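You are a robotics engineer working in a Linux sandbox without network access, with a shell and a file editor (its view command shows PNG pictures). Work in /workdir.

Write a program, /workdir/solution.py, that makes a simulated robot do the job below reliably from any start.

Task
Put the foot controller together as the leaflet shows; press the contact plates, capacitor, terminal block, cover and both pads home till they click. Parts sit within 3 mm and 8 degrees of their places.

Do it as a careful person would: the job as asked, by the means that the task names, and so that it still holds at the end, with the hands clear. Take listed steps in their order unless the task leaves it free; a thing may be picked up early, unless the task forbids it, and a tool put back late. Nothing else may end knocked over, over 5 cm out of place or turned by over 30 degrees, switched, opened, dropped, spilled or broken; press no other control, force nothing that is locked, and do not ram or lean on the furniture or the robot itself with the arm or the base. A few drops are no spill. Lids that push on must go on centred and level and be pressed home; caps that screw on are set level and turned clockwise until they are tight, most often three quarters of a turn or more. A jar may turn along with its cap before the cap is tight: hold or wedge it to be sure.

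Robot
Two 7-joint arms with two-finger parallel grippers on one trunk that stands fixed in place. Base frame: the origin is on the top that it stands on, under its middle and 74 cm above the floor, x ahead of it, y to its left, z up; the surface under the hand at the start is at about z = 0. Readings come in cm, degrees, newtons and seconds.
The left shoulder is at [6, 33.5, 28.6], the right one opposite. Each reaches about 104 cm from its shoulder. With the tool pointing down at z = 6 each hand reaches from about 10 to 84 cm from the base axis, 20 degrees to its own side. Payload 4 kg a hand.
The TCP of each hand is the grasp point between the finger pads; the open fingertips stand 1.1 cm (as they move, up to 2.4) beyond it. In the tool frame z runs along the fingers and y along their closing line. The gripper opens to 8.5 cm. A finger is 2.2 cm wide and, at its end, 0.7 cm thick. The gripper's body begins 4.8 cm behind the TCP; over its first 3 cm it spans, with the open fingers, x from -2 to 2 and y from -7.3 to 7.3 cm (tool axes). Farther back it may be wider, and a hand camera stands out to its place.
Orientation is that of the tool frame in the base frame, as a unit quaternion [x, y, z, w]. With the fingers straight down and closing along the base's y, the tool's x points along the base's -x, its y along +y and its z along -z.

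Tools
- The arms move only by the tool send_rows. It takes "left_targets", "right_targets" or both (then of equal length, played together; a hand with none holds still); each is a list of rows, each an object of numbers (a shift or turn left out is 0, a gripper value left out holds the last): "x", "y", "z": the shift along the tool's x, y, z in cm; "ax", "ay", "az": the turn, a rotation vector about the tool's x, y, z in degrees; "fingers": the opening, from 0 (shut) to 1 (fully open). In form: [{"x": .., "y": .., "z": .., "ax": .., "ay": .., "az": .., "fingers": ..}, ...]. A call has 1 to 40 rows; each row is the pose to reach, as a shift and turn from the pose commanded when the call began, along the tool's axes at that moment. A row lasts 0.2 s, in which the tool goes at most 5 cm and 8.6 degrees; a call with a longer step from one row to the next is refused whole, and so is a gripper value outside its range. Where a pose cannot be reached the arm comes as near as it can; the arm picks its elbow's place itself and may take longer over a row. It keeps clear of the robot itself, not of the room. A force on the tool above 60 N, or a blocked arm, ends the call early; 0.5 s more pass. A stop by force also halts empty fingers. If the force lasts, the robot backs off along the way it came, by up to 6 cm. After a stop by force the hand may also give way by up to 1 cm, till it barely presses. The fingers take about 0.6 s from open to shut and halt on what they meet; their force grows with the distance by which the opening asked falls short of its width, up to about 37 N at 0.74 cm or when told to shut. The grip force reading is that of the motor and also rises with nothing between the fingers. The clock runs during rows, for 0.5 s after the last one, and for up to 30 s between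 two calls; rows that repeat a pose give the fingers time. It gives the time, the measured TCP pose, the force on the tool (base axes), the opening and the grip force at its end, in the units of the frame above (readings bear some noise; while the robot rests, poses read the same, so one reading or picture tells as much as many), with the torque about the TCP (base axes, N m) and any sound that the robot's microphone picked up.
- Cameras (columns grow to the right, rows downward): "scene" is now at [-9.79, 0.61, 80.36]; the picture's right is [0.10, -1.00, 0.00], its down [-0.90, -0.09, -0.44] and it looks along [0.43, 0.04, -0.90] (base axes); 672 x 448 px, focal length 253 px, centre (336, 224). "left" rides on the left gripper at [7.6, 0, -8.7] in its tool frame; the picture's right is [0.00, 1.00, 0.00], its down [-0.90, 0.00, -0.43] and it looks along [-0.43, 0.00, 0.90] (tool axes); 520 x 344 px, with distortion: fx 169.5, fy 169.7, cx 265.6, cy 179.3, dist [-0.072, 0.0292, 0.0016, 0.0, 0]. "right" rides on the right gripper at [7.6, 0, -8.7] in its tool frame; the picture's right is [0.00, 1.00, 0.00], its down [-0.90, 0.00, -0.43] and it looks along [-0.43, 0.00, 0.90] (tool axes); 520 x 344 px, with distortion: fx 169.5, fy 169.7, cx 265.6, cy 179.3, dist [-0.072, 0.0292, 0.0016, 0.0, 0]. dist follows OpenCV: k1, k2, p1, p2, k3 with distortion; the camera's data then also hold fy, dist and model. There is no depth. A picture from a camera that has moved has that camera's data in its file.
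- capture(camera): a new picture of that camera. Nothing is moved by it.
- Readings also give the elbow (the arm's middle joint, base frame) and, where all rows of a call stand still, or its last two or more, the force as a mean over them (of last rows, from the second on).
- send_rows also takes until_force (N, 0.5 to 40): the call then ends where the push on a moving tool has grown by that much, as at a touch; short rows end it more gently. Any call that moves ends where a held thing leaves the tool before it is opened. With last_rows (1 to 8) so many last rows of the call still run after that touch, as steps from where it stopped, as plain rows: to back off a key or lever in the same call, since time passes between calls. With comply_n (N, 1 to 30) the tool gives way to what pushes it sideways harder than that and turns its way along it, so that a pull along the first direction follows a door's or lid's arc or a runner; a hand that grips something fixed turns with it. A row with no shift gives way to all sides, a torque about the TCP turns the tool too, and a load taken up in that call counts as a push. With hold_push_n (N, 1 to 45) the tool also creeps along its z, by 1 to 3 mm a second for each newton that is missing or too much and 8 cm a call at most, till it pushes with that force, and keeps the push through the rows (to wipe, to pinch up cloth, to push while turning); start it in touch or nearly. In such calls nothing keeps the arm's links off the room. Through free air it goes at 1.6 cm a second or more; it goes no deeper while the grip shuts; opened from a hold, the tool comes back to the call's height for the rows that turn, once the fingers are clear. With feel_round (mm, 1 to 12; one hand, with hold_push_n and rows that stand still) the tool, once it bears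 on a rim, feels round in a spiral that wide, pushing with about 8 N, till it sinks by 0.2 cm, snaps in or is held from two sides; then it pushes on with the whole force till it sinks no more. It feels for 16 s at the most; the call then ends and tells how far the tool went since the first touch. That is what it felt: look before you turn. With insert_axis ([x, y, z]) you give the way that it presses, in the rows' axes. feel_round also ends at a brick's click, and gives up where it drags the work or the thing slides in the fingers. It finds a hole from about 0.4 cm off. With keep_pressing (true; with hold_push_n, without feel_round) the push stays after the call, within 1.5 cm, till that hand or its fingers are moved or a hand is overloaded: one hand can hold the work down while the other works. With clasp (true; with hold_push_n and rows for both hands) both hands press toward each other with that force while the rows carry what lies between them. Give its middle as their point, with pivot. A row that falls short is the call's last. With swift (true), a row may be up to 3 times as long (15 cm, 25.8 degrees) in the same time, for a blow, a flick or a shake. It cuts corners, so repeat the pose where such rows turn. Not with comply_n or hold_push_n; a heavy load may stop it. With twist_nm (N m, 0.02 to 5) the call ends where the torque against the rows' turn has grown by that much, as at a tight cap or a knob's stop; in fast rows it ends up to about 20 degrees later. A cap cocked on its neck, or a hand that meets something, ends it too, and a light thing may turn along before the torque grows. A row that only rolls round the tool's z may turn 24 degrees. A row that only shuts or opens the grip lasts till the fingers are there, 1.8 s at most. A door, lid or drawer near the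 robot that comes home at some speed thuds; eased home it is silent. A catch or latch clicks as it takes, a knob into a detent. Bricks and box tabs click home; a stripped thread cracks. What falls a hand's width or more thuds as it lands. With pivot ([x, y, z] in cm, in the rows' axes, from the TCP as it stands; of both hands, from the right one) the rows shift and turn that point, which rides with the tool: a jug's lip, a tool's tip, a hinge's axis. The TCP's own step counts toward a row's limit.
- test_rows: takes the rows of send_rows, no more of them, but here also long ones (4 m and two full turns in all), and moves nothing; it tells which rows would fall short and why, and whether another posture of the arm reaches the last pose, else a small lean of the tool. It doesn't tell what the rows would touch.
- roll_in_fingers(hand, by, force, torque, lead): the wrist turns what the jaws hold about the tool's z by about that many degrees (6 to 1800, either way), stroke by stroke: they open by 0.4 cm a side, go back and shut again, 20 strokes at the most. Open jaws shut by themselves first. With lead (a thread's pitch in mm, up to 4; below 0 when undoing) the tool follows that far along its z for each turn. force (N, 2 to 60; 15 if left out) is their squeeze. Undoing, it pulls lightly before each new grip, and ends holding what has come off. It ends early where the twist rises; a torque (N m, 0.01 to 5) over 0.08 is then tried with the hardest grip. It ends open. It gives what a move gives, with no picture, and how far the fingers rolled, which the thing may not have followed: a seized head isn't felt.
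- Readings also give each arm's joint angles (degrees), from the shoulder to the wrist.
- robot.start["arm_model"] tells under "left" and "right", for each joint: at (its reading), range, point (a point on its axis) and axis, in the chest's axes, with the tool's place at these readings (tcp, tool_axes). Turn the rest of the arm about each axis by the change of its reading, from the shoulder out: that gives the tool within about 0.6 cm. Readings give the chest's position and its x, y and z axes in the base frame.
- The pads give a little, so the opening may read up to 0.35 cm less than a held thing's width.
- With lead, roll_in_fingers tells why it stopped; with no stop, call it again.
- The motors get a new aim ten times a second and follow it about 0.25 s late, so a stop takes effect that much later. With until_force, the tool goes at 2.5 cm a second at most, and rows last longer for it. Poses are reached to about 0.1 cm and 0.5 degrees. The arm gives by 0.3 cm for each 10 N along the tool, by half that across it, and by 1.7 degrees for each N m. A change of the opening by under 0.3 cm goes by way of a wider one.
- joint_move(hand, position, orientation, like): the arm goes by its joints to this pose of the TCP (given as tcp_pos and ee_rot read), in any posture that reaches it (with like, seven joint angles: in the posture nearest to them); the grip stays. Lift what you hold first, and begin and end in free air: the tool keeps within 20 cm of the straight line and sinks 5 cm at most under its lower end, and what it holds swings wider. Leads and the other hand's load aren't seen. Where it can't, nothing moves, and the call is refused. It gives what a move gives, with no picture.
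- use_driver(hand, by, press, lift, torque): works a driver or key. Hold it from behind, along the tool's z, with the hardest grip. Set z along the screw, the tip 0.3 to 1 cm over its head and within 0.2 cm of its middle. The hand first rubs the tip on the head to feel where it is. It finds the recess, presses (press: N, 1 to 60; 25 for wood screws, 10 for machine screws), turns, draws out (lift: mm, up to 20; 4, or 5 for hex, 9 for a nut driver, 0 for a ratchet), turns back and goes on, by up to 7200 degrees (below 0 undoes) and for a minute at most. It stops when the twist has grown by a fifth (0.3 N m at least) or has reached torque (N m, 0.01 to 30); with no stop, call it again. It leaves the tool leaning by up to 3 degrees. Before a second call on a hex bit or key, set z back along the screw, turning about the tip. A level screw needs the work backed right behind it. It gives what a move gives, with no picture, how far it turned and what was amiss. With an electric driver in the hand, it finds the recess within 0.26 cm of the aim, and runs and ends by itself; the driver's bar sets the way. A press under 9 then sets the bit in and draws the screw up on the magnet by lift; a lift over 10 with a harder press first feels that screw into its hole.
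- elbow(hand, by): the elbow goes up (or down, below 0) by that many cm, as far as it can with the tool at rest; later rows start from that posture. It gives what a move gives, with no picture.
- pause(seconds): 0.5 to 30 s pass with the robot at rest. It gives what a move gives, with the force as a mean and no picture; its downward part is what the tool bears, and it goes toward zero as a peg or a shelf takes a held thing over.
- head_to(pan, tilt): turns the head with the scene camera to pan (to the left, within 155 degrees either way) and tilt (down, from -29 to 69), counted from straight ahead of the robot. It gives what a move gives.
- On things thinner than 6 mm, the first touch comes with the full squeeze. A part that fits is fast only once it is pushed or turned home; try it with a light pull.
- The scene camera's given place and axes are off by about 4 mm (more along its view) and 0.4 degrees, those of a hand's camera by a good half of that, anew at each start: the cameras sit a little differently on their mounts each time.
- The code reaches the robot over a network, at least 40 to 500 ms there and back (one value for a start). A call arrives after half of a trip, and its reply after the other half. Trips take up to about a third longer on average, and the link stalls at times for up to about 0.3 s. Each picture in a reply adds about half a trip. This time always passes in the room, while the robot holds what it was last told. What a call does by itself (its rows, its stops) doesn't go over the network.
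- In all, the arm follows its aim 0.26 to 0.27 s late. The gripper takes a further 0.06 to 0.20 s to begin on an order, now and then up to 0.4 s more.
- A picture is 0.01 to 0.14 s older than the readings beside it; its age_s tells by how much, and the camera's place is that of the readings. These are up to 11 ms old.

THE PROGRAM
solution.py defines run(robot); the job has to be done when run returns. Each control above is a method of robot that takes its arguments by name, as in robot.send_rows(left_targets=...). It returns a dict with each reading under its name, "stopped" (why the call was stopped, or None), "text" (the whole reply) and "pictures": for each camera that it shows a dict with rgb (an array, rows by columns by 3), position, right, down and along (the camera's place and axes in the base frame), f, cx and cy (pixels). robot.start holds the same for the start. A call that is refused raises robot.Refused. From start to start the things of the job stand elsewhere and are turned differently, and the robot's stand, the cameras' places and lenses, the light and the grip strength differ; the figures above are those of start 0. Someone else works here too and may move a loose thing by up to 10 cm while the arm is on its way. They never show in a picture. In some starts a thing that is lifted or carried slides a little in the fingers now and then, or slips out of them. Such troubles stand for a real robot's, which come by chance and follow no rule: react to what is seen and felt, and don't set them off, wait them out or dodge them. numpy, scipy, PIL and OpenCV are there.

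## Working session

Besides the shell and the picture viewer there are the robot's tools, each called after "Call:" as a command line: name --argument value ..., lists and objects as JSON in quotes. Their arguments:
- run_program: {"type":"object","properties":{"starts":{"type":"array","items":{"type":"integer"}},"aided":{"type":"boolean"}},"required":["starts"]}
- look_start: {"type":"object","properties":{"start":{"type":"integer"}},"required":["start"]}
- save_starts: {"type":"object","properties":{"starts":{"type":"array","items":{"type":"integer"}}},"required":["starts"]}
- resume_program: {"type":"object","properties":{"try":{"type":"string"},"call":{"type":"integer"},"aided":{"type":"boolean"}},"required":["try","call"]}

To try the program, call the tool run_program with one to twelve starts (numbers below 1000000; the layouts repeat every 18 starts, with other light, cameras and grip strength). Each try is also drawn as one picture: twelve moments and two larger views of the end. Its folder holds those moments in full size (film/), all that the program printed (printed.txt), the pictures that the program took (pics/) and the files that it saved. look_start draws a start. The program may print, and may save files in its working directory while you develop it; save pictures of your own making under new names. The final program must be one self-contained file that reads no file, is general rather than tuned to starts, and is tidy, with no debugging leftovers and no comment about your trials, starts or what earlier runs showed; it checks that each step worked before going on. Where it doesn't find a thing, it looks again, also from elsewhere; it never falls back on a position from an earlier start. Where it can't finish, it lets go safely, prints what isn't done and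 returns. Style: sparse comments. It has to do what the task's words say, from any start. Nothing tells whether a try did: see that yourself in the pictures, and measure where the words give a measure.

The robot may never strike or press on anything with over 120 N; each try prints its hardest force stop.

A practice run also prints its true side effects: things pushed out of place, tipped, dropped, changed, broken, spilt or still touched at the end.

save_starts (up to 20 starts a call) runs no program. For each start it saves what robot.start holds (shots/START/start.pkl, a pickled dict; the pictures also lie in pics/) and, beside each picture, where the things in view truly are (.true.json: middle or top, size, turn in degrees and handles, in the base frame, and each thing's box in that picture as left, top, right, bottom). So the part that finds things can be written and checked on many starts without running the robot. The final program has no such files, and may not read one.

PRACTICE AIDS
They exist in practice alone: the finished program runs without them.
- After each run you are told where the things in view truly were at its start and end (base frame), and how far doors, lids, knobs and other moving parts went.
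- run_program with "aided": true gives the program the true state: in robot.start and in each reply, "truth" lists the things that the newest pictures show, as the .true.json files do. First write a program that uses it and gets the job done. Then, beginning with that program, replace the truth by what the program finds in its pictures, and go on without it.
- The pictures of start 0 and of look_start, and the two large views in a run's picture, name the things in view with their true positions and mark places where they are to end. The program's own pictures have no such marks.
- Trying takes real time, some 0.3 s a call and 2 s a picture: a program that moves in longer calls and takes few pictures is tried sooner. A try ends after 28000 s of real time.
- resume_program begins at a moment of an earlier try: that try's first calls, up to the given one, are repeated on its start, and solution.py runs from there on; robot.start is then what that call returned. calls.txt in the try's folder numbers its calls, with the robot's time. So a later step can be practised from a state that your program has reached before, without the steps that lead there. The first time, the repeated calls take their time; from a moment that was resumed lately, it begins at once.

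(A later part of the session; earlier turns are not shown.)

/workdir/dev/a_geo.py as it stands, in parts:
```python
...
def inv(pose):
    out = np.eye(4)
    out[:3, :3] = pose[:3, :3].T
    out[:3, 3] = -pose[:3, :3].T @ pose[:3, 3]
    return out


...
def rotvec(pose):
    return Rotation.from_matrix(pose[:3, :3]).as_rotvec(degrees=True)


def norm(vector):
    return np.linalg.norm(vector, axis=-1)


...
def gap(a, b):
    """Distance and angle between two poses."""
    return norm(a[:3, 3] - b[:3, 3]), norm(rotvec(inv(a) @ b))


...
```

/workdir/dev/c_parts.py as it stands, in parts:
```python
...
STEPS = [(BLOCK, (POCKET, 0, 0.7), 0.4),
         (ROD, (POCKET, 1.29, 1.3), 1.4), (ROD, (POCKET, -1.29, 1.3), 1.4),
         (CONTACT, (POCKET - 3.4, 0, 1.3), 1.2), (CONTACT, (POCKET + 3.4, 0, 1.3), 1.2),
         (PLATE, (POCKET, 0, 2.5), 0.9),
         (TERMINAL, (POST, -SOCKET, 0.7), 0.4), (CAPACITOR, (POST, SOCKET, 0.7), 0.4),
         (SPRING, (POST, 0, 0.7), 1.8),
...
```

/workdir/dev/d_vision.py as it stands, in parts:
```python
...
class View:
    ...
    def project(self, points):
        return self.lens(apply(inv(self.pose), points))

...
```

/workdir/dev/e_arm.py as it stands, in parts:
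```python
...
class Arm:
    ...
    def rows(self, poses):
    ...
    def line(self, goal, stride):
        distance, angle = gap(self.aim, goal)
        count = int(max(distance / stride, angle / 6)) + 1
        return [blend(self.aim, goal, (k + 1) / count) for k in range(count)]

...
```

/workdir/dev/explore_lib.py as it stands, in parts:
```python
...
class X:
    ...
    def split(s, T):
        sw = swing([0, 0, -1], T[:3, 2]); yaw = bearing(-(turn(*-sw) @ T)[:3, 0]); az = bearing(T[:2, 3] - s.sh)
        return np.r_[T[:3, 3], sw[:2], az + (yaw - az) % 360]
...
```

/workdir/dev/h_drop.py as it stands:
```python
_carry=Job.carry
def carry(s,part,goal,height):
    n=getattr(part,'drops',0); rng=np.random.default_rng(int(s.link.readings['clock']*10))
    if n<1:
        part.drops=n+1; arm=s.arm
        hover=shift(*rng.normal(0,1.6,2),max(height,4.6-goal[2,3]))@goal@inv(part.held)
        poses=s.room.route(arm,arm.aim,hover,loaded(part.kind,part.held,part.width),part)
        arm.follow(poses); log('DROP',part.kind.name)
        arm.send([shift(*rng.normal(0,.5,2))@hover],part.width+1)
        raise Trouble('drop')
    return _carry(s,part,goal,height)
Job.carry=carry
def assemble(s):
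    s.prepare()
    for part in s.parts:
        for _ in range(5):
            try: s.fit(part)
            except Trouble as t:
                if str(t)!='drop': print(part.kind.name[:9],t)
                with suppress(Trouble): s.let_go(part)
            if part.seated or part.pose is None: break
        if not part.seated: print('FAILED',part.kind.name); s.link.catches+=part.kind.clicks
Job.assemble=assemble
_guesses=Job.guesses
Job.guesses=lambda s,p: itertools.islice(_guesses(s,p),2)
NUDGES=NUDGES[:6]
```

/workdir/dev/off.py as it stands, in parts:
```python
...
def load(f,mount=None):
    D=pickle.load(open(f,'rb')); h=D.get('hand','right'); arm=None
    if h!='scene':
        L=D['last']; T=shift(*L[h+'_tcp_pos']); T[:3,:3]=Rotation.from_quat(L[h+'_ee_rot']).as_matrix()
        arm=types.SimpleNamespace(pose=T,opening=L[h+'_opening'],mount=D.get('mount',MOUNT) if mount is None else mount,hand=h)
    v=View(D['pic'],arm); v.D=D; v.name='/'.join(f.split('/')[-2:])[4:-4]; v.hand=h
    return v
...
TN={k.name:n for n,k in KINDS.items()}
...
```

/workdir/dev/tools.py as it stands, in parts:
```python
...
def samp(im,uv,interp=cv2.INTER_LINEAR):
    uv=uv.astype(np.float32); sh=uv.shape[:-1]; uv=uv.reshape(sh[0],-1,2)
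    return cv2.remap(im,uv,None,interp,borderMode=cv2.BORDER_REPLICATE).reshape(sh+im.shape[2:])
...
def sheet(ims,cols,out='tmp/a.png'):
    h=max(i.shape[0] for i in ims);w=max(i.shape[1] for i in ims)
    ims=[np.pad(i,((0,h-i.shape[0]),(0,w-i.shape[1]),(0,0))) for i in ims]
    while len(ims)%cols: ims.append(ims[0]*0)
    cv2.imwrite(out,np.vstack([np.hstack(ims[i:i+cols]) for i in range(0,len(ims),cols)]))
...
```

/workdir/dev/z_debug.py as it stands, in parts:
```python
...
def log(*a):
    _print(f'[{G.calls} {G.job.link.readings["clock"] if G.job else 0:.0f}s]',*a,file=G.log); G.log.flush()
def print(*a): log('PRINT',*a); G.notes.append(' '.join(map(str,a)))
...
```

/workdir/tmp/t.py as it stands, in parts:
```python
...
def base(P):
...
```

```bash
cd /workdir; cat > dev/drops.py <<'EOF'
import sys,re,glob
for f in sorted(glob.glob(f'runs/{sys.argv[1]}*/log.txt')):
    print(f); line=''; ns=0
    for l in open(f):
        l=re.sub(r'\s+',' ',l); l=re.sub(r'(\d\.\d)\d',r'\1',l) if 'study' not in l else l
        if 'DROP' in l or 'PRINT The' in l and 'slipped' in l: print(line[:int(sys.argv[2]) if len(sys.argv)>2 else 260]); line=l.split('] ')[1][5:18]; ns=0
        elif '] study' in l and 'TROUBLE' not in l:
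            ns+=1; m=re.search(r'(True|False) (\S+) (v\d+) b\[(.*?)\] lean (\d+)(?: ERR \[(.*?)\] yaw (\S+) ttilt (\d+))?',l)
            e=max(abs(float(x)) for x in m[6].split()) if m[6] else 9
            line+=f' | {m[3]} s{m[2]} '+(f'({",".join(str(round(float(x),1)) for x in m[4].split())}) ' if ns==1 else '')+f'L{m[5]}/{m[8]} e{e}'
        elif '] choose' in l: line+=' NOPLAN' if 'TROUBLE' in l else (' fit' if 'fit True' in l else ' relay')
        elif 'PRINT' in l and 'no hand can take' not in l: line+=' !'+l.strip()[-14:]
    print(line[:260])
EOF
python3 dev/drops.py 016 200
```

```text
runs/016_start11/log.txt
 fit
porcelain blo | v17 s0.85 (-7.0,-0.5,2.8) L6/6 e0.13 fit fit
carbon rod  | v26 s0.54 (0.4,-3.8,0.8) L20/11 e22.88 | v35 s0.96 L48/153 e0.13 NOPLAN | v38 s0.96 L38/153 e0.09 fit fit
carbon rod  | v47 s0.75 (-2.2,-1.3,2.0) L33/11 e0.07 fit !gers missed it | v51 s0.76 L44/11 e0.03 fit !gers missed it | v55 s0.79 L31/14 e0.06 fit !gers missed it | v59 s0.77 L25/11 e0.08 fit fit
contact plate | v68 s0.81 (-9.5,-1.7,1.7) L156/155 e0.11 NOPLAN | v71 s0.84 L24/155 e0.1 fit ! met something | v75 s0.84 L152/151 e0.11 NOPLAN | v78 s0.84 L28/151 e0.12 NOPLAN ! contact plate fit
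contact plate | v83 s0.68 (-2.9,0.2,3.5) L4/0 e0.2 fit fit
porcelain pla | v90 s0.56 (-2.3,-2.7,3.0) L59/65 e0.11 relay | v95 s1.06 L0/0 e0.04 fit relay
terminal bloc | v104 s0.97 (-2.6,12.0,0.7) L90/90 e0.03 relay | v109 s0.95 L0/180 e0.04 fit ! does not hold | v114 s0.78 L1/180 e0.1 fit ! does not hold | v119 s0.80 L179/180 e0.09 NOPLAN !terminal bl
capacitor  | v124 s0.77 (3.6,1.0,1.8) L8/173 e0.03 NOPLAN | v127 s0.78 L8/173 e0.04 NOPLAN | v130 s0.77 L8/173 e0.04 NOPLAN | v133 s0.74 L171/173 e0.08 NOPLAN !ILED capacitor fit
spring  | v138 s0.70 (6.5,1.1,1.9) L8/0 e0.08 fit !does not go in | v144 s0.73 L0/0 e0.05 fit !does not go in | v150 s0.78 L0/0 e0.04 fit !does not go in | v156 s0.76 L174/0 e0.13 NOPLAN ! FAILED spri
plunger  | v161 s0.75 (1.8,-1.5,3.6) L33/33 e0.15 fit !does not go in | v167 s0.84 L0/0 e0.05 fit !does not go in | v173 s0.82 L0/0 e0.05 fit !does not go in | v179 s0.83 L0/0 e0.04 fit !does not go i
cover  | v187 s0.96 (-2.5,1.0,3.7) L5/6 e0.08 fit fit
heel pad  | v194 s0.84 (0.9,0.1,4.9) L23/24 e0.17 fit fit
toe pad  | v201 s0.89 (6.0,0.9,4.4) L0/0 e0.14 fit ! does not hold | v206 s0.92 L4/0 e0.14 fit ! does not hold | v211 s0.92 L6/0 e0.14 fit ! does not hold | v216 s0.93 L5/0 e0.18 fit ! does not hold !FAILED toe pad ! is assembled.
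runs/016_start2/log.txt
 fit
porcelain blo | v17 s0.83 (-4.6,-0.4,2.6) L4/4 e0.17 fit fit
carbon rod  | v31 s0.73 (-3.6,1.4,1.9) L55/95 e0.05 NOPLAN | v34 s0.78 L32/95 e0.06 fit !gers missed it | v38 s0.76 L35/101 e0.13 fit !gers missed it | v42 s0.79 L48/101 e0.09 fit !gers missed it !LED
carbon rod  | v48 s0.82 (-2.9,-1.3,2.0) L29/11 e0.08 fit !gers missed it | v52 s0.78 L16/11 e0.08 fit fit
contact plate | v61 s0.90 (-4.6,-5.3,1.9) L47/46 e0.16 NOPLAN | v64 s0.86 L134/46 e0.09 NOPLAN | v67 s0.87 L133/46 e0.17 NOPLAN | v70 s0.87 L133/46 e0.13 NOPLAN ! contact plate fit
contact plate | v75 s0.83 (2.4,1.3,1.2) L106/74 e0.22 NOPLAN | v78 s0.83 L105/74 e0.17 NOPLAN | v81 s0.83 L102/74 e0.2 NOPLAN | v84 s0.85 L104/74 e0.22 NOPLAN ! contact plate fit
porcelain pla | v89 s0.69 (-0.2,-2.0,2.5) L30/31 e0.06 relay | v94 s1.03 L0/0 e0.04 fit fit
terminal bloc | v103 s0.80 (4.5,-2.2,2.0) L0/0 e0.08 fit fit
capacitor  | v110 s0.93 (10.5,-1.0,0.9) L179/180 e0.1 NOPLAN | v113 s0.93 L0/180 e0.03 fit !rm was held up | v118 s0.71 L171/180 e0.12 NOPLAN | v121 s0.74 L169/180 e0.21 NOPLAN !ILED capacitor fit
spring  | v126 s0.61 (4.2,-1.0,1.8) L9/0 e0.12 fit !rm was held up | v131 s0.66 L155/2 e0.21 NOPLAN | v134 s0.65 L19/2 e0.16 fit !does not go in | v140 s0.75 L180/0 e0.09 NOPLAN ! FAILED spring fit
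plunger  | v152 s0.76 (7.2,-0.9,3.2) L75/75 e0.07 fit !does not go in | v158 s0.94 L0/0 e0.04 fit !does not go in | v164 s0.93 L0/0 e0.06 fit !does not go in | v170 s0.94 L0/0 e0.04 fit !does not go i
cover  | v178 s0.95 (2.4,-4.2,3.6) L23/24 e0.05 fit !does not go in | v184 s1.01 L0/0 e0.06 fit ! does not hold | v189 s0.94 L2/2 e0.08 fit !does not go in | v195 s1.03 L0/0 e0.07 fit ! does not hold 
heel pad  | v202 s0.83 (-4.8,2.4,4.5) L1/0 e0.05 fit fit
toe pad  | v209 s0.98 (7.0,-2.7,4.4) L0/0 e0.13 fit ! does not hold | v214 s0.94 L0/0 e0.1 fit ! does not hold | v219 s0.94 L0/0 e0.09 fit ! does not hold | v224 s0.94 L1/0 e0.09 fit ! does not hold !FAILED toe pad ! is assembled.
runs/016_start6/log.txt
 fit
porcelain blo | v17 s0.78 (-2.9,1.1,2.3) L1/0 e0.17 fit fit
carbon rod  | v31 s0.79 (-3.1,-1.3,1.9) L38/124 e0.06 relay | v36 s0.95 L24/153 e0.09 fit fit
carbon rod  | v45 s0.68 (-5.0,-3.4,1.4) L23/55 e0.23 fit !gers missed it | v49 s0.70 L44/56 e0.88 NOPLAN | v52 s0.67 L32/56 e0.27 NOPLAN | v55 s0.69 L9/56 e0.33 NOPLAN !LED carbon rod fit
contact plate | v60 s0.82 (-9.1,-0.8,1.4) L121/122 e0.05 NOPLAN | v63 s0.83 L60/122 e0.12 NOPLAN | v66 s0.82 L121/122 e0.07 NOPLAN | v69 s0.83 L60/122 e0.09 NOPLAN ! contact plate fit
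contact plate | v74 s0.72 (2.3,-1.9,1.7) L180/0 e0.11 NOPLAN | v77 s0.73 L179/0 e0.1 NOPLAN | v80 s0.73 L1/0 e0.07 fit fit
porcelain pla | v88 s0.62 (-1.9,-1.7,3.3) L18/19 e0.09 fit fit
terminal bloc | v97 s0.93 (14.7,-3.8,0.9) L0/180 e0.03 fit ! does not hold | v102 s0.78 L178/180 e0.1 NOPLAN | v105 s0.78 L1/180 e0.11 fit !rm was held up | v110 s0.80 L180/180 e0.1 NOPLAN !terminal b
capacitor  | v115 s0.82 (3.2,-0.3,1.4) L92/90 e0.02 NOPLAN | v118 s0.83 L90/90 e0.06 NOPLAN | v121 s0.82 L90/90 e0.08 NOPLAN | v124 s0.83 L90/90 e0.02 NOPLAN !ILED capacitor fit
spring  | v129 s0.52 (2.4,2.7,1.6) L99/90 e0.32 !ere to be seen ! FAILED spring fit
plunger  | v140 s0.21 (5.9,0.8,1.8) L118/98 e22.74 | v149 s0.83 L98/98 e0.02 NOPLAN | v152 s0.82 L98/98 e0.04 NOPLAN | v155 s0.82 L98/98 e0.03 NOPLAN | v158 s0.81 L98/98 e0.03 NOPLAN !FAILED plunger !an look there. !an look there.
runs/016_start7/log.txt
 fit
porcelain blo | v17 s0.83 (-5.8,0.5,2.7) L5/5 e0.12 fit fit
carbon rod  | v26 s0.74 (-1.1,1.4,2.2) L15/15 e0.17 NOPLAN | v29 s0.72 L22/15 e0.13 fit fit
carbon rod  | v38 s0.77 (-3.4,-1.3,2.0) L48/34 e0.09 fit !gers missed it | v42 s0.77 L39/34 e0.1 fit !gers missed it | v46 s0.76 L25/34 e0.08 fit fit
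contact plate | v55 s0.85 (-9.7,0.1,0.7) L130/55 e0.16 NOPLAN | v58 s0.85 L131/55 e0.14 NOPLAN | v61 s0.85 L131/55 e0.09 NOPLAN | v64 s0.85 L131/55 e0.12 NOPLAN ! contact plate fit
contact plate | v69 s0.74 (2.3,2.0,1.7) L178/180 e0.11 NOPLAN | v72 s0.74 L178/180 e0.08 NOPLAN | v75 s0.74 L178/180 e0.06 NOPLAN | v78 s0.75 L178/180 e0.14 NOPLAN ! contact plate fit
porcelain pla | v83 s0.59 (-3.2,-1.9,2.6) L30/31 e0.04 relay | v88 s1.07 L0/0 e0.03 fit fit
terminal bloc | v97 s0.75 (2.5,-2.5,1.9) L14/18 e0.1 fit fit
capacitor  | v104 s0.84 (4.4,-1.4,2.6) L131/50 e0.05 NOPLAN | v107 s0.83 L47/50 e0.1 NOPLAN | v110 s0.84 L46/50 e0.09 NOPLAN | v113 s0.82 L134/50 e0.1 NOPLAN !ILED capacitor relay
spring  | v118 s0.59 (-5.5,-18.4,0.8) L90/90 e0.05 relay | v123 s0.80 L172/180 e0.14 NOPLAN | v126 s0.75 L0/180 e0.03 relay | v131 s0.79 L174/180 e0.15 NOPLAN ! FAILED spring fit
plunger  | v136 s0.67 (6.6,2.0,2.3) L92/92 e0.14 relay | v141 s0.87 L0/0 e0.04 fit !does not go in | v147 s0.87 L0/0 e0.05 fit !does not go in | v153 s0.88 L0/0 e0.05 fit !does not go in !FAILED plung
cover  | v161 s0.93 (-0.1,-0.7,3.3) L4/4 e0.07 fit ! does not hold | v166 s0.95 L0/0 e0.07 fit ! does not hold | v171 s0.94 L0/0 e0.05 fit ! does not hold | v176 s0.95 L0/0 e0.07 fit ! does not hold !
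heel pad  | v183 s0.72 (-4.7,-1.2,4.4) L1/0 e0.09 fit fit
toe pad  | v190 s0.91 (5.2,-0.6,4.3) L1/0 e0.15 fit ! does not hold | v195 s0.93 L4/0 e0.15 fit ! does not hold | v200 s0.93 L4/0 e0.2 fit ! does not hold | v205 s0.93 L6/0 e0.16 fit ! does not hold !FAILED toe pad ! is assembled.
```

```bash
cd /workdir && grep -A14 "v113" runs/016_start2/log.txt | cut -c1-200; grep -A12 "v109" runs/016_start11/log.txt | cut -c1-200; cat > tmp/t9.py <<'EOF'
exec(open('dev/off.py').read())
ims=[]
for a in sys.argv[1:]:
    s,n=a.split(':'); n=int(n)
    for m in (n-2,n-1,n):
        f=glob.glob(f'runs/{s}/v{m:03d}_*')[0]; v=load(f); D=v.D; k=STEPS[D['index']][0]
        ts=[t for t in D['truth'] if t['name']==TN[k.name]]; c=min([t['centre'] for t in ts]+[D['poses'][D['index']][:3,3]]*(not ts),key=lambda c:norm(c-D['poses'][D['index']][:3,3]))
        c=v.project(np.array(c,float)); h=28
        g=np.linspace(h,-h,210); im=samp(v.rgb,np.stack(np.meshgrid(g+c[0],g+c[1]),-1),cv2.INTER_CUBIC)[...,::-1]
        ims.append((255*(im.clip(0,255)/255)**.7).astype(np.uint8))
sheet(ims,6)
EOF
python3 tmp/t9.py 016_start2:110 016_start6:115 016_start11:104 016_start2:75 016_start7:69 016_start6:129 016_start6:45 016_start7:55
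```

```text
[663 1399s] study capacitor True 0.93 v113 b[10.51 -1.01  0.99] lean 0 ERR [-0.03 -0.01 -0.02] yaw 0.4 ttilt 180
[664 1399s] choose right cost 2.5 w 1.4 fit True lean 0
[668 1436s] probe False [-0.01 -0.02  0.02]
[670 1438s] pick 
[673 1441s] carry v115 b[4.89 2.84 3.52] lean 0 ERR [ 0.03  0.   -0.08] yaw -0.3 ttilt 180 open 1.39 F 33.9
[675 1444s] probe True [-0.04  0.06  0.96]
[680 1452s] probe True [-0.03 -0.04  2.  ]
[681 1453s] press capacitor
[685 1458s] probe True [-0.06  0.1   2.02]
[686 1460s] press terminal block
[688 1464s] press TROUBLE the right arm was held up
[688 1464s] secure TROUBLE the right arm was held up
[688 1464s] PRINT capacitor the right arm was held up
[692 1470s] release TROUBLE the right arm was held up
[692 1470s] let_go TROUBLE the right arm was held up
[628 1236s] study terminal block True 0.95 v109 b[  8.4  -11.31   0.89] lean 0 ERR [-0.01 -0.04 -0.02] yaw -0.1 ttilt 180
[629 1236s] choose left cost 0.2 w 2.6 fit True lean 0
[633 1273s] probe False [-0.09  0.07 -0.05]
[635 1275s] pick 
[638 1280s] carry v111 b[ 4.71 -2.87  3.36] lean 0 ERR [-0.04  0.01 -0.04] yaw -0.8 ttilt 180 open 2.58 F 25.1
[642 1285s] probe True [-0.05  0.05  1.01]
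[649 1294s] probe True [0.01 0.13 2.  ]
[650 1295s] press terminal block
[655 1302s] probe True [-0.14  0.07  2.03]
[656 1303s] press contact plate
[660 1309s] probe True [-0.09  0.08  2.3 ]
[661 1310s] press contact plate
[661 1310s] secure TROUBLE a catch does not hold
```

View /workdir/tmp/a.png

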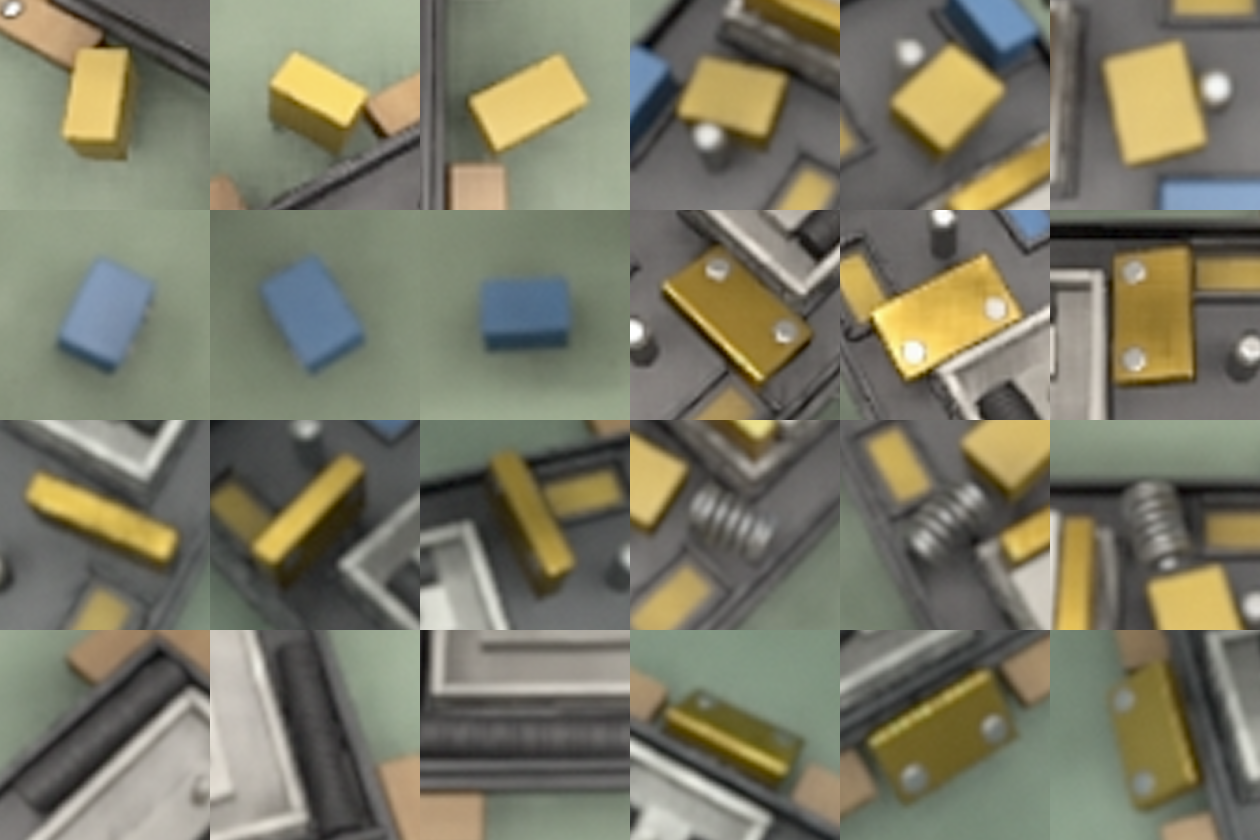

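```bash
cd /workdir
cat > tmp/t16.py <<'EOF'
exec(open('dev/off.py').read())
for d in ('016_start2','016_start7','016_start6'):
    S=pickle.load(open(f'runs/{d}/sends.pk','rb')); cmd={}; rows=[]; prev={}
    for h,a0,goal,pose,ok,n,c in S:
        C=cmd.get(h,a0)@inv(a0)@goal
        if not ok: cmd[h]=pose; prev[h]=None; continue
        cmd[h]=C; e=(pose-C)[:3,3]; g=(pose-goal)[:3,3]
        if prev.get(h) is not None: rows.append(np.r_[gap(a0,goal)[0],e-prev[h],g,e,(goal-a0)[:3,3],rotvec(pose@inv(goal))])
        prev[h]=e
    r=np.array(rows); print(d)
    for lo,hi in ((0,.01),(.01,.3),(.3,2),(2,6),(6,99)):
        m=r[(r[:,0]>=lo)&(r[:,0]<hi)]; u=m[:,10:13]/(m[:,:1]+1e-9)
        print(lo,hi,len(m),'d err sd',1.48*np.median(abs(m[:,1:4]),0),'goal err',m[:,4:7].std(0),'along',np.mean((m[:,1:4]*u).sum(1)).round(3),'rot',m[:,13:].std(0))
S=pickle.load(open(f'runs/016_start2/sends.pk','rb'))
for h,a0,goal,pose,ok,n,c in S[330:362]: print(c,n,ok,(goal-a0)[:3,3].round(2),(pose-goal)[:3,3].round(2),rotvec(pose@inv(goal)).round(2))
EOF
python3 tmp/t16.py
```

```text
016_start2
0 0.01 76 d err sd [0.015 0.015 0.03 ] goal err [0.039 0.086 0.168] along 0.0 rot [0.161 0.144 0.153]
0.01 0.3 132 d err sd [0.04  0.046 0.035] goal err [0.039 0.04  0.047] along 0.013 rot [0.153 0.182 0.186]
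0.3 2 183 d err sd [0.053 0.061 0.059] goal err [0.044 0.047 0.064] along -0.002 rot [0.152 0.178 0.179]
2 6 197 d err sd [0.058 0.059 0.074] goal err [0.051 0.047 0.165] along -0.005 rot [0.159 0.138 0.152]
6 99 109 d err sd [0.076 0.072 0.097] goal err [0.055 0.061 0.223] along -0.0 rot [0.192 0.166 0.174]
016_start7
0 0.01 74 d err sd [0.015 0.015 0.03 ] goal err [0.075 0.08  0.115] along 0.0 rot [0.168 0.125 0.155]
0.01 0.3 116 d err sd [0.057 0.061 0.06 ] goal err [0.053 0.057 0.056] along 0.037 rot [0.159 0.165 0.184]
0.3 2 175 d err sd [0.092 0.099 0.085] goal err [0.086 0.074 0.083] along 0.004 rot [0.157 0.155 0.168]
2 6 195 d err sd [0.125 0.101 0.106] goal err [0.117 0.112 0.109] along 0.012 rot [0.148 0.145 0.151]
6 99 84 d err sd [0.166 0.151 0.16 ] goal err [0.14  0.135 0.141] along 0.014 rot [0.17  0.187 0.154]
016_start6
0 0.01 51 d err sd [0.015 0.015 0.015] goal err [0.064 0.043 0.112] along 0.0 rot [0.11  0.109 0.135]
0.01 0.3 48 d err sd [0.032 0.042 0.053] goal err [0.049 0.052 0.056] along 0.009 rot [0.142 0.163 0.193]
0.3 2 107 d err sd [0.083 0.084 0.077] goal err [0.06  0.07  0.192] along -0.011 rot [0.164 0.16  0.185]
2 6 132 d err sd [0.085 0.087 0.102] goal err [0.084 0.081 0.168] along 0.005 rot [0.161 0.145 0.142]
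6 99 92 d err sd [0.134 0.113 0.091] goal err [0.09  0.114 0.09 ] along 0.02 rot [0.196 0.169 0.184]
694 16 True [ 0.57 -2.39  1.81] [ 0.04 -0.13 -0.  ] [ 0.09  0.25 -0.05]
695 16 True [ 0.58 -2.49  0.  ] [ 0.04 -0.03  0.01] [ 0.11 -0.05  0.03]
696 1 True [ 0.02 -0.15 -0.  ] [-0.04  0.04 -0.01] [ 0.04 -0.16 -0.  ]
700 16 True [ 0.02 -1.64  0.01] [ 0.07 -0.06 -0.09] [ 0.05 -0.1   0.22]
701 1 True [-0.03 -0.08  0.05] [-0.05  0.03 -0.02] [ 0.06 -0.1  -0.41]
705 16 True [1.43 0.8  0.01] [ 0.01 -0.03  0.03] [-0.12  0.01  0.29]
706 1 True [ 0.09  0.07 -0.01] [0.03 0.04 0.08] [ 0.11  0.   -0.11]
710 1 True [0. 0. 0.] [-0.    0.03  0.02] [-0.06  0.   -0.06]
711 3 True [0.  0.  4.5] [-0.01 -0.01  0.09] [ 0.06  0.   -0.06]
713 16 True [-0.68  0.49  0.  ] [ 0.06 -0.   -0.07] [-0.14  0.21 -0.01]
714 16 True [-0.63  0.43 -4.62] [-0.02 -0.04 -0.06] [-0.14  0.21  0.1 ]
718 16 True [ 0.01 -1.61  0.03] [0.01 0.02 0.05] [ 0.11 -0.21  0.22]
719 1 True [-0.   -0.11 -0.03] [ 0.01  0.02 -0.04] [-0.02  0.26 -0.25]
723 16 True [1.4  0.8  0.02] [0.05 0.04 0.01] [ 0.23 -0.02  0.17]
724 1 True [ 0.07  0.03 -0.01] [-0.02 -0.03  0.03] [-0.   -0.11  0.  ]
728 1 True [0. 0. 0.] [-0.01 -0.04 -0.  ] [-0.11 -0.17 -0.11]
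729 3 True [0.  0.  4.5] [-0.01 -0.02  0.04] [ 0.   -0.17 -0.11]
731 11 True [12.96  2.64 -7.08] [ 0.01  0.04 -0.1 ] [-0.21 -0.14 -0.  ]
735 7 True [-3.47  5.64 -0.4 ] [-0.05  0.01 -0.06] [-0.28  0.37 -0.1 ]
738 7 True [ 0.15 -0.05 -3.47] [-0.03 -0.1   0.  ] [-0.18 -0.14  0.06]
739 1 True [0. 0. 0.] [-0.01 -0.05  0.03] [ 0.16 -0.02 -0.01]
740 3 True [0.  0.  3.5] [-0.05  0.04  0.02] [ 0.16 -0.02 -0.01]
741 12 True [-15.08  -7.56   1.12] [ 0.03 -0.09 -0.  ] [ 0.   -0.3   0.08]
742 1 True [0.55 0.28 0.  ] [ 0.01 -0.02 -0.02] [ 0.   -0.18  0.08]
744 1 True [0. 0. 0.] [ 0.02 -0.01 -0.02] [-0.12  0.27  0.08]
745 3 True [0.  0.  4.5] [ 0.04 -0.04  0.08] [ 0.23  0.16 -0.04]
747 8 True [-0.66  0.72 -3.23] [-0.07 -0.07 -0.1 ] [0.09 0.21 0.08]
751 15 True [ 0.24 -1.54  0.05] [0.03 0.04 0.06] [ 0.06 -0.1   0.16]
755 16 True [1.49 0.85 0.  ] [-0.05 -0.04 -0.04] [ 0.11  0.   -0.34]
756 1 True [ 0.03  0.02 -0.01] [ 0.07 -0.01  0.02] [ 0.11 -0.11  0.11]
760 16 True [-0.76 -0.21  0.  ] [0.01 0.05 0.03] [-0.26 -0.04  0.17]
761 9 True [-0.38 -0.13 -1.51] [ 0.03 -0.02 -0.03] [-0.03 -0.03  0.01]
```

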